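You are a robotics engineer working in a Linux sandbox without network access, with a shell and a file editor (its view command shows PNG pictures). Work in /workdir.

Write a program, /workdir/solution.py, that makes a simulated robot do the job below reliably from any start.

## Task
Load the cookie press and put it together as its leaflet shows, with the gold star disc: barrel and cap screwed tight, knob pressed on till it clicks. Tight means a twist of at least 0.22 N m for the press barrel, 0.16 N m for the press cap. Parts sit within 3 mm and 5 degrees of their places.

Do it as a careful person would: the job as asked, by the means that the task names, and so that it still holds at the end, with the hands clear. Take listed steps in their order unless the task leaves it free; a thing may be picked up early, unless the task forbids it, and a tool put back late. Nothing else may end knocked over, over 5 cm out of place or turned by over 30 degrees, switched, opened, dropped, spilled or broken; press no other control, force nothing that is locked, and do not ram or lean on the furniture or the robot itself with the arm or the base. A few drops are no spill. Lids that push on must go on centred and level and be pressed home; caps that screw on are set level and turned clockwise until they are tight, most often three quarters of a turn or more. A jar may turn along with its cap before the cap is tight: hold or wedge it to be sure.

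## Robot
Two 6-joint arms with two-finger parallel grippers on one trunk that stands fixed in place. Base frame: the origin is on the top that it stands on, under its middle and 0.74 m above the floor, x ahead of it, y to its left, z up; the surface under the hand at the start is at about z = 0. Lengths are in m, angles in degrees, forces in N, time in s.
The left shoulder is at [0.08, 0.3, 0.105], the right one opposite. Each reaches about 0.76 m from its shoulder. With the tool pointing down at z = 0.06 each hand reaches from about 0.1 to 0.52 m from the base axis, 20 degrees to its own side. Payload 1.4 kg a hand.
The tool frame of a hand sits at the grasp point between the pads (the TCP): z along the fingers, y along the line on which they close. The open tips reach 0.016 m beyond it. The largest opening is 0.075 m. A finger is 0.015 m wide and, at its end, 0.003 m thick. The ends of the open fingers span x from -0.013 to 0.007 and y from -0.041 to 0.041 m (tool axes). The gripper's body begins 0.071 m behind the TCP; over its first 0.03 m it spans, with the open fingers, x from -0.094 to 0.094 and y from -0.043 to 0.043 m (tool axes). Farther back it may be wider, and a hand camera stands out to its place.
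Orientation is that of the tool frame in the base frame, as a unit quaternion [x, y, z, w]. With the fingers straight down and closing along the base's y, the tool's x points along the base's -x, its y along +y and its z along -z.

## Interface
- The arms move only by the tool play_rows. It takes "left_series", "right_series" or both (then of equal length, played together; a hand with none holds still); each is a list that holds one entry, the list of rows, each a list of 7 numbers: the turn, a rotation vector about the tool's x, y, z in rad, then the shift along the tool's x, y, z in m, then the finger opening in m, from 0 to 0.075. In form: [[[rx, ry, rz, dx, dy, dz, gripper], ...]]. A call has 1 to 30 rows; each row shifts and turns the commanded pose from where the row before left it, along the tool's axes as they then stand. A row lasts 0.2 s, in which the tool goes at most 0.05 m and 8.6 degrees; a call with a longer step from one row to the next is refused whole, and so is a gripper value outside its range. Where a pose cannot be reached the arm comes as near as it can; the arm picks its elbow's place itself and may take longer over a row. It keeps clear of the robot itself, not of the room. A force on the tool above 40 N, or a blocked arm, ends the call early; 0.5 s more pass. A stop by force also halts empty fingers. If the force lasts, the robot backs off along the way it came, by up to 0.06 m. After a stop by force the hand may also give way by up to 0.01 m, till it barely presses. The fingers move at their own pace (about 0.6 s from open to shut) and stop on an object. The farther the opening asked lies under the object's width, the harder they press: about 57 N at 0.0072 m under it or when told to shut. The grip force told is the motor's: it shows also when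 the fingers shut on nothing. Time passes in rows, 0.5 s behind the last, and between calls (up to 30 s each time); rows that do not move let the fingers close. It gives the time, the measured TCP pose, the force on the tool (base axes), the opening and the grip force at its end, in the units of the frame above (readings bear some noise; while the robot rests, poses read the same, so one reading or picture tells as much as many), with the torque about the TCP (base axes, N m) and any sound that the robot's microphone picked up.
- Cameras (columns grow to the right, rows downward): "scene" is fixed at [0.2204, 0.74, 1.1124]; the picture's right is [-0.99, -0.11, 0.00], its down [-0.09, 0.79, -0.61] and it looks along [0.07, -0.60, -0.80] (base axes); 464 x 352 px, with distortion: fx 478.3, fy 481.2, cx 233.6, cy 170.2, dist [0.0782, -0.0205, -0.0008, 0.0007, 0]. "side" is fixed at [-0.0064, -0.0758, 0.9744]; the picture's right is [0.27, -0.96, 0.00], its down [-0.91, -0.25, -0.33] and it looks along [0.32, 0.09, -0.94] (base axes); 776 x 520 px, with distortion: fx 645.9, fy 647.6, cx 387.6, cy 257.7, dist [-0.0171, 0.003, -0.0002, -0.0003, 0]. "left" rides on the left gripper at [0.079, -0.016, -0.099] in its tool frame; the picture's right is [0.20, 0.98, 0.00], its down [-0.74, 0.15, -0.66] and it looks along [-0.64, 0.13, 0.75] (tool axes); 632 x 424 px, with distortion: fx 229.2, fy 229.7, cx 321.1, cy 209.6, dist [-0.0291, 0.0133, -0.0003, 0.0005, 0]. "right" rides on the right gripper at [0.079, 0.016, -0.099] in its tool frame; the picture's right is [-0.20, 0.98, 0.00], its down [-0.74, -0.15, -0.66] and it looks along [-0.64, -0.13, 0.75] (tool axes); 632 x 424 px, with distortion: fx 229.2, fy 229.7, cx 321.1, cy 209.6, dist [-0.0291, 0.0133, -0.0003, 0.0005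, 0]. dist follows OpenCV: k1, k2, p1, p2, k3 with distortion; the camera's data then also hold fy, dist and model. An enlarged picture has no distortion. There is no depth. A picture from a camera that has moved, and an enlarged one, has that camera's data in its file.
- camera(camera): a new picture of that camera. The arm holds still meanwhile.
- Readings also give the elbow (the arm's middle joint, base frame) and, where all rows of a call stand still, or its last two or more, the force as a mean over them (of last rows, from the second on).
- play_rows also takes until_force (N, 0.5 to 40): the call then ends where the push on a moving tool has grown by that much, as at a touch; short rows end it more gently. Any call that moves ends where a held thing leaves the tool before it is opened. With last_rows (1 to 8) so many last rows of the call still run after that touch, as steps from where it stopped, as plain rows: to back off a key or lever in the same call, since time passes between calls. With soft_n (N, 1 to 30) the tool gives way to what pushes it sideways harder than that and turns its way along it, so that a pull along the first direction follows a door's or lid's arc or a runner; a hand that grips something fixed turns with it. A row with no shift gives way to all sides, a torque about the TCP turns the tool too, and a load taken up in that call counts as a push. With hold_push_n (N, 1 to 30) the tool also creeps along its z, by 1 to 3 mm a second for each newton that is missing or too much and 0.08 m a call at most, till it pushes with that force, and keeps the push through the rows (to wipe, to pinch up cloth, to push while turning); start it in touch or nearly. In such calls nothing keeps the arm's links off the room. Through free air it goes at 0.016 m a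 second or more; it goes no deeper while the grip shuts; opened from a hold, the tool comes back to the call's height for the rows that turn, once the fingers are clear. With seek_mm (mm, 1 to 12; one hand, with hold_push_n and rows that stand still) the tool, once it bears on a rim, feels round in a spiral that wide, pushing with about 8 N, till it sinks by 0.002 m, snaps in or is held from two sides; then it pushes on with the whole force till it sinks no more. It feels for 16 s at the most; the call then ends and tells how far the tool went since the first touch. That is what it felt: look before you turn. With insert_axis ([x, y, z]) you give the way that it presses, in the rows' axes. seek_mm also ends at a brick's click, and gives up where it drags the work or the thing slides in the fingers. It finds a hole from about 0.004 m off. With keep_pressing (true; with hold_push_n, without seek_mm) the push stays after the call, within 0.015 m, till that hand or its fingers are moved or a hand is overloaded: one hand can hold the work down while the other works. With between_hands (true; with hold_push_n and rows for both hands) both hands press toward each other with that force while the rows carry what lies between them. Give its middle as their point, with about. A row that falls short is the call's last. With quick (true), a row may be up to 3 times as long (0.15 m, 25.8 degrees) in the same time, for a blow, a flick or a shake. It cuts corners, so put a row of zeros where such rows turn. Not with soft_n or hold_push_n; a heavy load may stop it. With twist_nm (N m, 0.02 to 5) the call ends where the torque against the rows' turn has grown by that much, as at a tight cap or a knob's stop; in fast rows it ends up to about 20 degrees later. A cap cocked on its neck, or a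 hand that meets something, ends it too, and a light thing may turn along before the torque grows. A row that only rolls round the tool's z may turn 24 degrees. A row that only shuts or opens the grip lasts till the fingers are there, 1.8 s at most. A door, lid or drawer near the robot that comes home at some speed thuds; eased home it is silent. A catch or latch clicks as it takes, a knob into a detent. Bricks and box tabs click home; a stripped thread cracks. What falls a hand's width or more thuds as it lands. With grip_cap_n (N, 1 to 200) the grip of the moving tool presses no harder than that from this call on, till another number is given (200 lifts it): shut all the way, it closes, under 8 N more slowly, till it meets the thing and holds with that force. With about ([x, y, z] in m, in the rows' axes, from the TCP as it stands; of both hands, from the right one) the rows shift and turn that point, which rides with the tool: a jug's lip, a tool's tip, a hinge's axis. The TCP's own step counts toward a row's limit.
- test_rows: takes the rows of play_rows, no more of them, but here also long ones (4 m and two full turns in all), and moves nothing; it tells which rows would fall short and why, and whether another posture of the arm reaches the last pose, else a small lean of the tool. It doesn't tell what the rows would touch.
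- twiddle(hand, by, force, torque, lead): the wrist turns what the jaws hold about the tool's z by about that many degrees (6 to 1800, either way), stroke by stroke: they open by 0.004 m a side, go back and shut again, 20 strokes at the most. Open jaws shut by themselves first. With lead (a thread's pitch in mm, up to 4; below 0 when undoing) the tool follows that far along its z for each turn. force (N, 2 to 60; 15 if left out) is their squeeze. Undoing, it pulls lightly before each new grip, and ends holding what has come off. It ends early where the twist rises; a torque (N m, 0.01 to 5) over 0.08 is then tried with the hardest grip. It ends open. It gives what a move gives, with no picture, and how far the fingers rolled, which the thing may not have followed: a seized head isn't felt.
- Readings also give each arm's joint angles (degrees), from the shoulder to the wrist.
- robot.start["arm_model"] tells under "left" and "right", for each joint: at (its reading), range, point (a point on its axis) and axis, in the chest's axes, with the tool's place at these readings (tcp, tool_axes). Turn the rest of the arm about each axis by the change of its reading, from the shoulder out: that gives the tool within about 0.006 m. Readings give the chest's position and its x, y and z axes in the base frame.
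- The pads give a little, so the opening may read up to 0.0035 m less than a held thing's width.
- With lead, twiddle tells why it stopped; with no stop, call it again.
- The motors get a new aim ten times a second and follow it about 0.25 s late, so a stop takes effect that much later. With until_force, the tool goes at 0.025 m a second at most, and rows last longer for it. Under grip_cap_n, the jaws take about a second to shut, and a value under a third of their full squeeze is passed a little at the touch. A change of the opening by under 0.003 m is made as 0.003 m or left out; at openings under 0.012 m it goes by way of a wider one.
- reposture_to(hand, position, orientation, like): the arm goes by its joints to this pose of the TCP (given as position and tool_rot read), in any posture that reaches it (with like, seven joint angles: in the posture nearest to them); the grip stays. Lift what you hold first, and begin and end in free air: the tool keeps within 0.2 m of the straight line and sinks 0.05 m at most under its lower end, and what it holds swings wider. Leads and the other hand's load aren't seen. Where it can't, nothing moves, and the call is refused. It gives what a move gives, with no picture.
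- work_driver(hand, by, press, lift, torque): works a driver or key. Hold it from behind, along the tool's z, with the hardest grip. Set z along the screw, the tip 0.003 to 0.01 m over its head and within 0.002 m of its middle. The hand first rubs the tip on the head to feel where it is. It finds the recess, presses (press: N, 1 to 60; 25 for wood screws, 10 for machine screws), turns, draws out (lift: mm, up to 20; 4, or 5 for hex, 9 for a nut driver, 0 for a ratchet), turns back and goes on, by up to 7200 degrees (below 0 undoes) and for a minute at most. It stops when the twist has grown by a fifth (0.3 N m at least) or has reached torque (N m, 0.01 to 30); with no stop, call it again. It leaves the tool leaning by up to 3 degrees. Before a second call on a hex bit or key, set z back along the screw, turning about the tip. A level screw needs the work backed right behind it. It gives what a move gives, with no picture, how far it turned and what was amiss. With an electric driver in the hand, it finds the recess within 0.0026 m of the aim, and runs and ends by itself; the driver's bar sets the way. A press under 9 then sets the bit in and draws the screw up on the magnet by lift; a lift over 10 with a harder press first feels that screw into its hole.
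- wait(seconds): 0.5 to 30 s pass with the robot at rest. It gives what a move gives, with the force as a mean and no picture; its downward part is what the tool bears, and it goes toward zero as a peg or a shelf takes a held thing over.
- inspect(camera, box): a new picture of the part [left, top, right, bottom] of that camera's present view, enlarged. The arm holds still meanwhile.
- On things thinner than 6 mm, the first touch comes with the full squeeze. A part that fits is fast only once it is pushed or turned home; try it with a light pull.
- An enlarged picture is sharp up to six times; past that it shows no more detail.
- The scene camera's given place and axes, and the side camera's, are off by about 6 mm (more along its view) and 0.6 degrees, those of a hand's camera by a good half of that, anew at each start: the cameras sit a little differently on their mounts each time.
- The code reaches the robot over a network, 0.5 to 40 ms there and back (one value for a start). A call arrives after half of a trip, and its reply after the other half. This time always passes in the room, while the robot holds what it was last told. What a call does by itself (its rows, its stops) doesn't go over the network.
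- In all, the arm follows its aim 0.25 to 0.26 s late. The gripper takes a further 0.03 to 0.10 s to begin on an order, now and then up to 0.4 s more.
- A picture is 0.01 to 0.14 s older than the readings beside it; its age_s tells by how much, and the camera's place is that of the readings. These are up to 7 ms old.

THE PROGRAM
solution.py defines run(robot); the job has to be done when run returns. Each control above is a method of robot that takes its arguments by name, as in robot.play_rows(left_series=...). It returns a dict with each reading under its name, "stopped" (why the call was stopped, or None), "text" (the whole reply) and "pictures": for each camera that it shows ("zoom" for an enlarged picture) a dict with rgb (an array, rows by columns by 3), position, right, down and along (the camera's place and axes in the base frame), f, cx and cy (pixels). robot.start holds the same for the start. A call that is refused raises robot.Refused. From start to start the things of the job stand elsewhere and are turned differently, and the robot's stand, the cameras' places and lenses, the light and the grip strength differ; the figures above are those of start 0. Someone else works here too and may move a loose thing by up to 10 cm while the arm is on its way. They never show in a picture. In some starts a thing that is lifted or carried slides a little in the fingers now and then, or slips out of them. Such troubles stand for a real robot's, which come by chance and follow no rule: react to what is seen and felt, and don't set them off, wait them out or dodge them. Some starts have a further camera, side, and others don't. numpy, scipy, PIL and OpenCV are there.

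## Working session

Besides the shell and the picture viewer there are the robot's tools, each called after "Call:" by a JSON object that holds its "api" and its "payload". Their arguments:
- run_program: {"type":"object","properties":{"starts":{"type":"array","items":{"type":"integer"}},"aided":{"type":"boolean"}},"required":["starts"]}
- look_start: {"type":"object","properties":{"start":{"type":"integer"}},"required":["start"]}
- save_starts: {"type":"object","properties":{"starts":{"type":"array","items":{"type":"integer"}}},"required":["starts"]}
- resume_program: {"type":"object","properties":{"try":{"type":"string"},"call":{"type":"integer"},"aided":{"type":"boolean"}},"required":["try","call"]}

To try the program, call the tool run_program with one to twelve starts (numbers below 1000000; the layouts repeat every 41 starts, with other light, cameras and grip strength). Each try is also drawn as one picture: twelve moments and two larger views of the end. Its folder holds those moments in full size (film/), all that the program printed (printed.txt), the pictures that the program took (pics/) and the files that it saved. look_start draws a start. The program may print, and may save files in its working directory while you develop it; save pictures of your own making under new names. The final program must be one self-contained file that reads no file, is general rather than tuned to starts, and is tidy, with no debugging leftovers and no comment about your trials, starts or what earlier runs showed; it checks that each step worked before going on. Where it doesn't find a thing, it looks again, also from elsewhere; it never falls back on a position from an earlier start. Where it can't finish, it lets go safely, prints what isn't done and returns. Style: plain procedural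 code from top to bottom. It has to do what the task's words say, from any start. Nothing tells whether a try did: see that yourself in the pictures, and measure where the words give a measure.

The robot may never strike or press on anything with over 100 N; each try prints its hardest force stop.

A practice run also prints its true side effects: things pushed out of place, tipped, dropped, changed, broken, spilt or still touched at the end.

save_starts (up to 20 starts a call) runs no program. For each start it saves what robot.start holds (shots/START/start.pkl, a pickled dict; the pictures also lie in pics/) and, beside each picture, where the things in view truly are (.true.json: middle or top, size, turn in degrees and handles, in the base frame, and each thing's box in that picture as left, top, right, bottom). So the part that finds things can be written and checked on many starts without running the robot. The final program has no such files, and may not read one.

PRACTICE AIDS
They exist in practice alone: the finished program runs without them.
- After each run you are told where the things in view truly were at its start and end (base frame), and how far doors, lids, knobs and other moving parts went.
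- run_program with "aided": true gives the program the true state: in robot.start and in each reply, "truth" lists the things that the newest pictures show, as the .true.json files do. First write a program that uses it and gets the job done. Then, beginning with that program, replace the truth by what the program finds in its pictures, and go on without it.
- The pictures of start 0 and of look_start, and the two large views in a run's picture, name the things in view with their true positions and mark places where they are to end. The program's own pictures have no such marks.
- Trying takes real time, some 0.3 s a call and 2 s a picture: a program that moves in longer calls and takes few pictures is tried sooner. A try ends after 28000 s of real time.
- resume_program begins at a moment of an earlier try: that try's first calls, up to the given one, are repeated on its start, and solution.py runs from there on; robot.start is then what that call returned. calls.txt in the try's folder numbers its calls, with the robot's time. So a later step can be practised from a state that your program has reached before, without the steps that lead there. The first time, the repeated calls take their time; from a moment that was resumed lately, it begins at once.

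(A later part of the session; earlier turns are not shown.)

Call:
{"api": "run_program", "payload": {"starts": [135,297,266,221,240,235,219,245,131,209]}}

```text
start 135: the program ran to its end; ended at 865 s after 821 calls; force stops 0; side effects: none; picture: runs/096_start135/film.png
truly, at the start (base frame, m): cookie press foot middle [0.349, -0.11, 0.017], turned -141.0 degrees; gold star disc middle [0.355, 0.08, 0.02], turned -90.0 degrees; brown dough round middle [0.517, 0.172, 0.012], turned -115.0 degrees; cream dough round middle [0.344, 0.147, 0.022], turned 149.0 degrees; pink dough round middle [0.434, -0.004, 0.012], turned -177.0 degrees; press plunger middle [0.176, -0.207, 0.042], turned -116.0 degrees; orange stop collar middle [0.403, -0.33, 0.017], turned 46.0 degrees; press barrel middle [0.495, -0.289, 0.032], turned 50.0 degrees; press cap middle [0.35, -0.245, 0.018], turned -90.0 degrees; plunger knob middle [0.432, -0.228, 0.025], turned 71.0 degrees; press parts board middle [0.355, -0.28, 0.005], turned -90.0 degrees; dough board middle [0.355, 0.12, 0.009], turned -90.0 degrees; black cross disc middle [0.437, 0.08, 0.02], turned -90.0 degrees; silver sun disc middle [0.273, 0.08, 0.02], turned -90.0 degrees; cookie press leaflet middle [0.627, -0.08, 0.133], turned -90.0 degrees
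truly, at the end (base frame, m): cookie press foot middle [0.34, -0.103, 0.017], turned 180.0 degrees; gold star disc middle [0.34, -0.103, 0.022], turned -161.0 degrees; brown dough round middle [0.34, -0.103, 0.036], turned -160.0 degrees; cream dough round middle [0.341, -0.103, 0.06], turned 108.0 degrees; pink dough round middle [0.341, -0.103, 0.084], turned 164.0 degrees; press plunger middle [0.341, -0.103, 0.137], turned -111.0 degrees; orange stop collar middle [0.341, -0.103, 0.142], turned 99.0 degrees; press barrel middle [0.34, -0.103, 0.076], turned 106.0 degrees; press cap middle [0.34, -0.103, 0.127], turned 94.0 degrees; plunger knob middle [0.341, -0.103, 0.183], turned 128.0 degrees; press parts board middle [0.355, -0.28, 0.005], turned -90.0 degrees; dough board middle [0.355, 0.12, 0.009], turned -90.0 degrees; silver sun disc middle [0.273, 0.08, 0.02], turned -90.0 degrees; black cross disc middle [0.437, 0.08, 0.02], turned -90.0 degrees
[821] the cookie press is loaded and put together

start 297: the program ran to its end; ended at 828 s after 787 calls; force stops 0; side effects: none; picture: runs/096_start297/film.png
truly, at the start (base frame, m): cookie press foot middle [0.327, -0.054, 0.017], turned 180.0 degrees; gold star disc middle [0.357, 0.079, 0.02], turned -93.0 degrees; brown dough round middle [0.482, 0.192, 0.022], turned -109.0 degrees; cream dough round middle [0.378, 0.155, 0.022], turned -66.0 degrees; pink dough round middle [0.313, 0.221, 0.017], turned 119.0 degrees; press plunger middle [0.476, -0.395, 0.042], turned 12.0 degrees; orange stop collar middle [0.358, -0.314, 0.017], turned -23.0 degrees; press barrel middle [0.169, -0.303, 0.026], turned -156.0 degrees; press cap middle [0.35, -0.245, 0.018],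 turned -90.0 degrees; plunger knob middle [0.27, -0.165, 0.015], turned 0.0 degrees; press parts board middle [0.355, -0.28, 0.005], turned -90.0 degrees; dough board middle [0.359, 0.119, 0.009], turned -93.0 degrees; black cross disc middle [0.439, 0.075, 0.02], turned -93.0 degrees; silver sun disc middle [0.275, 0.083, 0.02], turned -93.0 degrees; cookie press leaflet middle [0.613, -0.118, 0.133], turned -87.0 degrees
truly, at the end (base frame, m): cookie press foot middle [0.331, -0.054, 0.017], turned 156.0 degrees; gold star disc middle [0.331, -0.054, 0.022], turned -138.0 degrees; brown dough round middle [0.331, -0.055, 0.036], turned -150.0 degrees; cream dough round middle [0.331, -0.054, 0.06], turned -100.0 degrees; pink dough round middle [0.331, -0.054, 0.084], turned -1.0 degrees; press plunger middle [0.331, -0.055, 0.137], turned 63.0 degrees; orange stop collar middle [0.331, -0.055, 0.142], turned 21.0 degrees; press barrel middle [0.331, -0.054, 0.076], turned 141.0 degrees; press cap middle [0.331, -0.054, 0.127], turned 116.0 degrees; plunger knob middle [0.331, -0.055, 0.183], turned -11.0 degrees; press parts board middle [0.355, -0.28, 0.005], turned -90.0 degrees; dough board middle [0.359, 0.119, 0.009], turned -93.0 degrees; silver sun disc middle [0.275, 0.083, 0.02], turned -93.0 degrees; black cross disc middle [0.439, 0.075, 0.02], turned -93.0 degrees
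[787] the cookie press is loaded and put together

start 266: the program ran to its end; ended at 869 s after 830 calls; force stops 0; side effects: none; picture: runs/096_start266/film.png
truly, at the start (base frame, m): cookie press foot middle [0.31, -0.094, 0.017], turned 7.0 degrees; gold star disc middle [0.359, 0.077, 0.02], turned -93.0 degrees; brown dough round middle [0.17, 0.145, 0.012], turned -92.0 degrees; cream dough round middle [0.363, 0.157, 0.022], turned -93.0 degrees; pink dough round middle [0.391, 0.256, 0.012], turned -78.0 degrees; press plunger middle [0.482, -0.384, 0.042], turned -112.0 degrees; orange stop collar middle [0.328, -0.314, 0.017], turned 77.0 degrees; press barrel middle [0.427, -0.183, 0.032], turned 75.0 degrees; press cap middle [0.337, -0.247, 0.018], turned -89.0 degrees; plunger knob middle [0.233, -0.232, 0.025], turned -44.0 degrees; press parts board middle [0.342, -0.281, 0.005], turned -89.0 degrees; dough board middle [0.361, 0.117, 0.009], turned -93.0 degrees; black cross disc middle [0.441, 0.073, 0.02], turned -93.0 degrees; silver sun disc middle [0.277, 0.081, 0.02], turned -93.0 degrees; cookie press leaflet middle [0.61, -0.056, 0.133], turned -90.0 degrees
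truly, at the end (base frame, m): cookie press foot middle [0.303, -0.089, 0.017], turned -49.0 degrees; gold star disc middle [0.303, -0.088, 0.022], turned -169.0 degrees; brown dough round middle [0.303, -0.089, 0.036], turned -152.0 degrees; cream dough round middle [0.304, -0.089, 0.06], turned -131.0 degrees; pink dough round middle [0.303, -0.089, 0.084], turned -148.0 degrees; press plunger middle [0.303, -0.089, 0.137], turned -74.0 degrees; orange stop collar middle [0.303, -0.089, 0.142], turned 108.0 degrees; press barrel middle [0.303, -0.089, 0.076], turned 11.0 degrees; press cap middle [0.303, -0.089, 0.127], turned 80.0 degrees; plunger knob middle [0.303, -0.089, 0.183], turned -41.0 degrees; press parts board middle [0.342, -0.281, 0.005], turned -89.0 degrees; dough board middle [0.361, 0.117, 0.009], turned -93.0 degrees; silver sun disc middle [0.277, 0.081, 0.02], turned -93.0 degrees; black cross disc middle [0.441, 0.073, 0.02], turned -93.0 degrees
[830] the cookie press is loaded and put together

start 221: the program ran to its end; ended at 946 s after 854 calls; force stops 0; side effects: none; picture: runs/096_start221/film.png
truly, at the start (base frame, m): cookie press foot middle [0.221, -0.041, 0.017], turned -68.0 degrees; gold star disc middle [0.255, 0.08, 0.02], turned -90.0 degrees; brown dough round middle [0.339, 0.177, 0.022], turned 160.0 degrees; cream dough round middle [0.255, 0.16, 0.022], turned -90.0 degrees; pink dough round middle [0.294, -0.147, 0.012], turned -125.0 degrees; press plunger middle [0.404, -0.293, 0.045], turned 29.0 degrees; orange stop collar middle [0.25, -0.33, 0.017], turned -90.0 degrees; press barrel middle [0.403, -0.204, 0.026], turned 4.0 degrees; press cap middle [0.25, -0.245, 0.018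], turned -90.0 degrees; plunger knob middle [0.134, -0.357, 0.025], turned -111.0 degrees; press parts board middle [0.255, -0.28, 0.005], turned -90.0 degrees; black cross disc middle [0.337, 0.08, 0.02], turned -90.0 degrees; cookie press leaflet middle [0.527, -0.08, 0.133], turned -90.0 degrees; dough board middle [0.255, 0.12, 0.009], turned -90.0 degrees; silver sun disc middle [0.173, 0.08, 0.02], turned -90.0 degrees
truly, at the end (base frame, m): cookie press foot middle [0.221, -0.033, 0.017], turned -110.0 degrees; gold star disc middle [0.221, -0.034, 0.022], turned -149.0 degrees; brown dough round middle [0.221, -0.033, 0.036], turned 89.0 degrees; cream dough round middle [0.221, -0.033, 0.06], turned -113.0 degrees; pink dough round middle [0.221, -0.032, 0.084], turned -126.0 degrees; press plunger middle [0.221, -0.033, 0.137], turned 66.0 degrees; orange stop collar middle [0.222, -0.033, 0.142], turned 24.0 degrees; press barrel middle [0.221, -0.033, 0.076], turned -1.0 degrees; press cap middle [0.221, -0.033, 0.127], turned 59.0 degrees; plunger knob middle [0.221, -0.033, 0.183], turned -107.0 degrees; press parts board middle [0.255, -0.28, 0.005], turned -90.0 degrees; dough board middle [0.255, 0.12, 0.009], turned -90.0 degrees; black cross disc middle [0.337, 0.08, 0.02], turned -90.0 degrees; silver sun disc middle [0.173, 0.08, 0.02], turned -90.0 degrees; cookie press leaflet middle [0.528, -0.079, 0.133], turned -90.0 degrees
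[854] the cookie press is loaded and put together

start 240: the program ran to its end; ended at 970 s after 941 calls; force stops 0; side effects: none; picture: runs/096_start240/film.png
truly, at the start (base frame, m): cookie press foot middle [0.313, -0.174, 0.017], turned -91.0 degrees; gold star disc middle [0.291, -0.029, 0.02], turned -91.0 degrees; brown dough round middle [0.138, -0.064, 0.012], turned -55.0 degrees; cream dough round middle [0.341, 0.058, 0.022], turned -115.0 degrees; pink dough round middle [0.418, -0.28, 0.017], turned 90.0 degrees; press plunger middle [0.425, -0.542, 0.012], turned 161.0 degrees; orange stop collar middle [0.3, -0.43, 0.017], turned -90.0 degrees; press barrel middle [0.219, -0.205, 0.026], turned 94.0 degrees; press cap middle [0.314, -0.359, 0.018], turned 5.0 degrees; plunger knob middle [0.223, -0.43, 0.025], turned 144.0 degrees; press parts board middle [0.305, -0.38, 0.005], turned -90.0 degrees; dough board middle [0.292, 0.011, 0.009], turned -91.0 degrees; black cross disc middle [0.373, -0.031, 0.02], turned -91.0 degrees; silver sun disc middle [0.209, -0.028, 0.02], turned -91.0 degrees; yellow t-shirt middle [0.097, -0.994, 0.026], its own corners (two of the hem, then the upper outer ends) [[-0.017, -1.015, 0.002], [0.064, -1.015, 0.001], [0.115, -0.937, 0.004], [0.101, -0.999, 0.027]], the middle of its top edge [0.008, -0.959, 0.004], 23% lying open
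truly, at the end (base frame, m): cookie press foot middle [0.306, -0.168, 0.017], turned -108.0 degrees; gold star disc middle [0.307, -0.169, 0.022], turned -128.0 degrees; brown dough round middle [0.307, -0.168, 0.036], turned -72.0 degrees; cream dough round middle [0.307, -0.169, 0.06], turned -144.0 degrees; pink dough round middle [0.307, -0.168, 0.084], turned 56.0 degrees; press plunger middle [0.307, -0.168, 0.137], turned -15.0 degrees; orange stop collar middle [0.307, -0.169, 0.142], turned -37.0 degrees; press barrel middle [0.306, -0.168, 0.076], turned 13.0 degrees; press cap middle [0.306, -0.168, 0.127], turned -127.0 degrees; plunger knob middle [0.307, -0.168, 0.183], turned -69.0 degrees; press parts board middle [0.305, -0.38, 0.005], turned -90.0 degrees; cookie press leaflet middle [0.569, -0.137, 0.133], turned -92.0 degrees; silver sun disc middle [0.209, -0.028, 0.02], turned -91.0 degrees; black cross disc middle [0.373, -0.031, 0.02], turned -91.0 degrees; dough board middle [0.292, 0.011, 0.009], turned -91.0 degrees
[941] the cookie press is loaded and put together

start 235: the program ran to its end; ended at 915 s after 848 calls; force stops 0; side effects: none; picture: runs/096_start235/film.png
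truly, at the start (base frame, m): cookie press foot middle [0.283, 0.013, 0.017], turned 152.0 degrees; gold star disc middle [0.305, 0.18, 0.02], turned -90.0 degrees; brown dough round middle [0.463, 0.301, 0.012], turned -65.0 degrees; cream dough round middle [0.305, 0.26, 0.022], turned -90.0 degrees; pink dough round middle [0.222, 0.263, 0.022], turned -173.0 degrees; press plunger middle [0.221, -0.128, 0.052], turned 154.0 degrees; orange stop collar middle [0.3, -0.23, 0.017], turned -90.0 degrees; press barrel middle [0.131, -0.078, 0.026], turned -17.0 degrees; press cap middle [0.311, -0.166, 0.018], turned -171.0 degrees; plunger knob middle [0.334, -0.29, 0.015], turned -180.0 degrees; black cross disc middle [0.387, 0.18, 0.02], turned -90.0 degrees; dough board middle [0.305, 0.22, 0.009], turned -90.0 degrees; press parts board middle [0.305, -0.18, 0.005], turned -90.0 degrees; silver sun disc middle [0.223, 0.18, 0.02], turned -90.0 degrees; cookie press leaflet middle [0.556, 0.0, 0.133], turned -90.0 degrees
truly, at the end (base frame, m): cookie press foot middle [0.277, 0.013, 0.017], turned 86.0 degrees; gold star disc middle [0.275, 0.013, 0.022], turned 166.0 degrees; brown dough round middle [0.277, 0.013, 0.036], turned -161.0 degrees; cream dough round middle [0.277, 0.012, 0.06], turned -169.0 degrees; pink dough round middle [0.276, 0.014, 0.084], turned 146.0 degrees; press plunger middle [0.277, 0.013, 0.137], turned 138.0 degrees; orange stop collar middle [0.277, 0.013, 0.142], turned -77.0 degrees; press barrel middle [0.277, 0.013, 0.076], turned 48.0 degrees; press cap middle [0.277, 0.013, 0.127], turned -29.0 degrees; plunger knob middle [0.277, 0.013, 0.183], turned -167.0 degrees; dough board middle [0.305, 0.22, 0.009], turned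 -90.0 degrees; silver sun disc middle [0.223, 0.18, 0.02], turned -90.0 degrees; press parts board middle [0.305, -0.18, 0.005], turned -90.0 degrees; black cross disc middle [0.387, 0.18, 0.02], turned -90.0 degrees
[848] the cookie press is loaded and put together

start 219: the program ran to its end; ended at 1058 s after 954 calls; force stops 0; side effects: none; picture: runs/096_start219/film.png
truly, at the start (base frame, m): cookie press foot middle [0.255, -0.096, 0.017], turned -105.0 degrees; gold star disc middle [0.305, 0.08, 0.02], turned -90.0 degrees; brown dough round middle [0.342, 0.002, 0.012], turned 55.0 degrees; cream dough round middle [0.305, 0.16, 0.022], turned -90.0 degrees; pink dough round middle [0.252, 0.021, 0.017], turned 179.0 degrees; press plunger middle [0.424, -0.009, 0.042], turned -58.0 degrees; orange stop collar middle [0.319, -0.319, 0.017], turned 79.0 degrees; press barrel middle [0.522, -0.477, 0.026], turned 127.0 degrees; press cap middle [0.329, -0.248, 0.018], turned -94.0 degrees; plunger knob middle [0.393, -0.14, 0.015], turned -26.0 degrees; press parts board middle [0.331, -0.284, 0.005], turned -94.0 degrees; dough board middle [0.305, 0.12, 0.009], turned -90.0 degrees; black cross disc middle [0.387, 0.08, 0.02], turned -90.0 degrees; cookie press leaflet middle [0.577, -0.08, 0.133], turned -90.0 degrees; silver sun disc middle [0.223, 0.08, 0.02], turned -90.0 degrees
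truly, at the end (base frame, m): cookie press foot middle [0.247, -0.086, 0.017], turned -174.0 degrees; gold star disc middle [0.248, -0.085, 0.022], turned 179.0 degrees; brown dough round middle [0.248, -0.085, 0.036], turned 4.0 degrees; cream dough round middle [0.248, -0.085, 0.06], turned -148.0 degrees; pink dough round middle [0.248, -0.085, 0.084], turned 157.0 degrees; press plunger middle [0.247, -0.086, 0.137], turned -150.0 degrees; orange stop collar middle [0.247, -0.086, 0.142], turned 139.0 degrees; press barrel middle [0.247, -0.086, 0.076], turned 138.0 degrees; press cap middle [0.247, -0.086, 0.127], turned 78.0 degrees; plunger knob middle [0.247, -0.086, 0.183], turned 19.0 degrees; press parts board middle [0.331, -0.284, 0.005], turned -94.0 degrees; dough board middle [0.305, 0.12, 0.009], turned -90.0 degrees; silver sun disc middle [0.223, 0.08, 0.02], turned -90.0 degrees; black cross disc middle [0.387, 0.08, 0.02], turned -90.0 degrees
[557] trouble: the plunger is not in the fingers
[557] trouble: the plunger is not in the fingers
[954] the cookie press is loaded and put together

start 245: the program ran to its end; ended at 1030 s after 911 calls; force stops 0; side effects: none; picture: runs/096_start245/film.png
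truly, at the start (base frame, m): cookie press foot middle [0.268, -0.115, 0.017], turned 65.0 degrees; gold star disc middle [0.311, 0.076, 0.02], turned -92.0 degrees; brown dough round middle [0.432, 0.152, 0.022], turned -9.0 degrees; cream dough round middle [0.314, 0.156, 0.022], turned -92.0 degrees; pink dough round middle [0.26, 0.252, 0.012], turned 14.0 degrees; press plunger middle [0.16, -0.237, 0.042], turned -33.0 degrees; orange stop collar middle [0.3, -0.33, 0.017], turned -90.0 degrees; press barrel middle [0.23, -0.343, 0.035], turned -92.0 degrees; press cap middle [0.3, -0.245, 0.018], turned -90.0 degrees; plunger knob middle [0.449, -0.384, 0.015], turned 134.0 degrees; press parts board middle [0.305, -0.28, 0.005], turned -90.0 degrees; dough board middle [0.313, 0.116, 0.009], turned -92.0 degrees; black cross disc middle [0.393, 0.073, 0.02], turned -92.0 degrees; cookie press leaflet middle [0.556, -0.107, 0.133], turned -90.0 degrees; silver sun disc middle [0.229, 0.078, 0.02], turned -92.0 degrees
truly, at the end (base frame, m): cookie press foot middle [0.287, -0.12, 0.017], turned -38.0 degrees; brown dough round middle [0.287, -0.12, 0.036], turned -37.0 degrees; cream dough round middle [0.288, -0.12, 0.06], turned -123.0 degrees; pink dough round middle [0.287, -0.119, 0.084], turned -25.0 degrees; press plunger middle [0.287, -0.12, 0.137], turned -10.0 degrees; orange stop collar middle [0.287, -0.12, 0.142], turned -26.0 degrees; press barrel middle [0.287, -0.12, 0.076], turned -136.0 degrees; press cap middle [0.287, -0.12, 0.127], turned 92.0 degrees; plunger knob middle [0.287, -0.12, 0.183], turned -140.0 degrees; press parts board middle [0.305, -0.28, 0.005], turned -90.0 degrees; dough board middle [0.313, 0.116, 0.009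], turned -92.0 degrees; silver sun disc middle [0.229, 0.078, 0.02], turned -92.0 degrees; black cross disc middle [0.393, 0.073, 0.02], turned -92.0 degrees; cookie press leaflet middle [0.556, -0.107, 0.133], turned -90.0 degrees
[911] the cookie press is loaded and put together

start 131: the program ran to its end; ended at 1047 s after 961 calls; force stops 0; side effects: none; picture: runs/096_start131/film.png
truly, at the start (base frame, m): cookie press foot middle [0.259, -0.031, 0.017], turned -161.0 degrees; gold star disc middle [0.305, 0.13, 0.02], turned -90.0 degrees; brown dough round middle [0.381, 0.198, 0.022], turned -170.0 degrees; cream dough round middle [0.305, 0.21, 0.022], turned -90.0 degrees; pink dough round middle [0.389, 0.296, 0.012], turned 52.0 degrees; press plunger middle [0.411, -0.096, 0.042], turned -179.0 degrees; orange stop collar middle [0.3, -0.28, 0.017], turned -90.0 degrees; press barrel middle [0.379, -0.244, 0.036], turned 65.0 degrees; press cap middle [0.255, -0.198, 0.018], turned 104.0 degrees; plunger knob middle [0.424, -0.336, 0.015], turned 179.0 degrees; press parts board middle [0.305, -0.23, 0.005], turned -90.0 degrees; dough board middle [0.305, 0.17, 0.009], turned -90.0 degrees; black cross disc middle [0.387, 0.13, 0.02], turned -90.0 degrees; silver sun disc middle [0.223, 0.13, 0.02], turned -90.0 degrees; cookie press leaflet middle [0.558, -0.059, 0.133], turned -93.0 degrees
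truly, at the end (base frame, m): cookie press foot middle [0.271, -0.017, 0.017], turned 154.0 degrees; gold star disc middle [0.271, -0.017, 0.022], turned -152.0 degrees; brown dough round middle [0.271, -0.017, 0.036], turned 145.0 degrees; cream dough round middle [0.271, -0.016, 0.06], turned -124.0 degrees; pink dough round middle [0.27, -0.016, 0.084], turned -1.0 degrees; press plunger middle [0.271, -0.018, 0.137], turned -167.0 degrees; orange stop collar middle [0.271, -0.017, 0.142], turned 165.0 degrees; press barrel middle [0.271, -0.017, 0.076], turned -78.0 degrees; press cap middle [0.271, -0.017, 0.127], turned -75.0 degrees; plunger knob middle [0.271, -0.018, 0.183], turned -65.0 degrees; press parts board middle [0.305, -0.23, 0.005], turned -90.0 degrees; dough board middle [0.305, 0.17, 0.009], turned -90.0 degrees; silver sun disc middle [0.223, 0.13, 0.02], turned -90.0 degrees; black cross disc middle [0.387, 0.13, 0.02], turned -90.0 degrees
[211] trouble: the barrel is not in the fingers
[211] trouble: the barrel is not in the fingers
[961] the cookie press is loaded and put together

start 209: the program ran to its end; ended at 954 s after 894 calls; force stops 0; side effects: press berry broken; picture: runs/096_start209/film.png
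truly, at the start (base frame, m): cookie press foot middle [0.372, 0.039, 0.017], turned 34.0 degrees; gold star disc middle [0.356, 0.177, 0.02], turned -87.0 degrees; brown dough round middle [0.236, 0.349, 0.012], turned -15.0 degrees; cream dough round middle [0.337, 0.238, 0.022], turned -76.0 degrees; pink dough round middle [0.268, 0.052, 0.012], turned -84.0 degrees; press plunger middle [0.273, -0.107, 0.052], turned -170.0 degrees; orange stop collar middle [0.373, -0.22, 0.017], turned 136.0 degrees; press barrel middle [0.282, -0.243, 0.035], turned -172.0 degrees; press cap middle [0.367, -0.149, 0.018], turned -89.0 degrees; plunger knob middle [0.447, -0.293, 0.015], turned 165.0 degrees; dough board middle [0.354, 0.217, 0.009], turned -87.0 degrees; black cross disc middle [0.438, 0.181, 0.02], turned -87.0 degrees; press parts board middle [0.373, -0.184, 0.005], turned -89.0 degrees; silver sun disc middle [0.274, 0.172, 0.02], turned -87.0 degrees; cookie press leaflet middle [0.618, -0.008, 0.133], turned -92.0 degrees
truly, at the end (base frame, m): cookie press foot middle [0.355, 0.065, 0.017], turned -68.0 degrees; gold star disc middle [0.354, 0.065, 0.022], turned 170.0 degrees; brown dough round middle [0.356, 0.064, 0.036], turned -134.0 degrees; cream dough round middle [0.354, 0.065, 0.06], turned -137.0 degrees; pink dough round middle [0.355, 0.064, 0.084], turned -74.0 degrees; press plunger middle [0.355, 0.065, 0.137], turned -171.0 degrees; orange stop collar middle [0.355, 0.064, 0.142], turned 131.0 degrees; press barrel middle [0.355, 0.065, 0.076], turned -124.0 degrees; press cap middle [0.355, 0.065, 0.127], turned 82.0 degrees; plunger knob middle [0.355, 0.065, 0.183], turned -99.0 degrees; dough board middle [0.354, 0.217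, 0.009], turned -87.0 degrees; silver sun disc middle [0.274, 0.172, 0.02], turned -87.0 degrees; press parts board middle [0.373, -0.184, 0.005], turned -89.0 degrees; black cross disc middle [0.438, 0.181, 0.02], turned -87.0 degrees; yellow t-shirt middle [0.147, -0.794, 0.026], its own corners (two of the hem, then the upper outer ends) [[0.033, -0.815, 0.002], [0.114, -0.815, 0.001], [0.165, -0.737, 0.004], [0.151, -0.799, 0.027]], the middle of its top edge [0.058, -0.759, 0.004], 23% lying open
[894] the cookie press is loaded and put together
```

```bash
cd /workdir; ls; grep -c drift runs/096*/dev.txt
```

```text
__pycache__
a3.py
a4.py
cal1.py
cal2.py
cal3.py
cal4.py
ch1.py
ch2.py
ch3.py
cover.py
e1.py
e10.py
e11.py
e12.py
e120.py
e121.py
e122.py
e13.py
e14.py
e15.py
e16.py
e17.py
e2.py
e3.py
e4.py
e5.py
e6.py
e7.py
e8.py
e9.py
ed.py
emap.py
f1.txt
f2.txt
feas.py
feas2.py
final.py
final_072.py
final_083.py
fing.py
fing2.py
fit0.py
fpics.py
lag1.py
lag2.py
lag3.py
lib0.py
lint.py
mk.sh
mkfinal.sh
mont.py
my
o0.txt
o1.txt
o2.txt
off.py
paints.pkl
pics
pics.py
runs
seen_runs.pkl
shape1.py
shape2.py
shots
solution.py
src
src_064
src_072
src_076
src_083
src_final
start0
strokes.pkl
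t1.py
t10.py
t100.py
t101.py
t102.py
t103.py
t104.py
t105.py
t11.py
t12.py
t13.py
t14.py
t15.py
t16.py
t17.py
t18.py
t19.py
t2.py
t20.py
t21.py
t22.py
t23.py
t24.py
t25.py
t26.py
t27.py
t28.py
t29.py
t3.py
t30.py
t31.py
t32.py
t33.py
t34.py
t35.py
t36.py
t37.py
t38.py
t39.py
t4.py
t40.py
t41.py
t42.py
t43.py
t44.py
t45.py
t46.py
t47.py
t48.py
t49.py
t5.py
t50.py
t51.py
t52.py
t53.py
t54.py
t55.py
t56.py
t57.py
t58.py
t6.py
t60.py
t61.py
t62.py
t63.py
t64.py
t65.py
t7.py
t8.py
t80.py
t81.py
t82.py
t83.py
t84.py
t85.py
t86.py
t87.py
t88.py
t89.py
t9.py
t90.py
t91.py
t92.py
t93.py
t94.py
t95.py
t96.py
t97.py
t98.py
t99.py
tab.py
tab2.py
tidy1.py
tidy2.py
trace.py
truth.pkl
wides.py
x_exp.py
x_survey.py
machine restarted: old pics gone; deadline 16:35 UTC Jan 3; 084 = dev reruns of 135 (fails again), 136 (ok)
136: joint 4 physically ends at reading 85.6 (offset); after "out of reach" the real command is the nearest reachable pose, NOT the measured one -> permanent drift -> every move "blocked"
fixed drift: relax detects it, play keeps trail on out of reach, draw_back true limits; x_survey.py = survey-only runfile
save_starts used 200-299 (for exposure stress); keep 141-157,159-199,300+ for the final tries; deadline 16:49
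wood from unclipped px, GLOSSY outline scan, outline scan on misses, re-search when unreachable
runs/096_start131/dev.txt:0
runs/096_start135/dev.txt:0
runs/096_start209/dev.txt:0
runs/096_start219/dev.txt:0
runs/096_start221/dev.txt:0
runs/096_start235/dev.txt:0
runs/096_start240/dev.txt:0
runs/096_start245/dev.txt:0
runs/096_start266/dev.txt:0
runs/096_start297/dev.txt:0
```

```bash
cd /workdir; ls runs/096_start209; cat runs/096_start209/printed.txt | head -50; wc -l runs/096_start209/dev.txt; wc -l src/*.py
```

```text
calls.txt
dev.txt
film
film.png
log.pkl
pics
printed.txt
solution.py
[894] the cookie press is loaded and put together
191 runs/096_start209/dev.txt
   292 src/a_arm.py
   314 src/b_sight.py
   335 src/c_find.py
   236 src/d_plan.py
   370 src/e_act.py
   359 src/f_build.py
   107 src/g_knob.py
   114 src/h_run.py
    44 src/x_dev.py
     5 src/y_run.py
  2176 total
```

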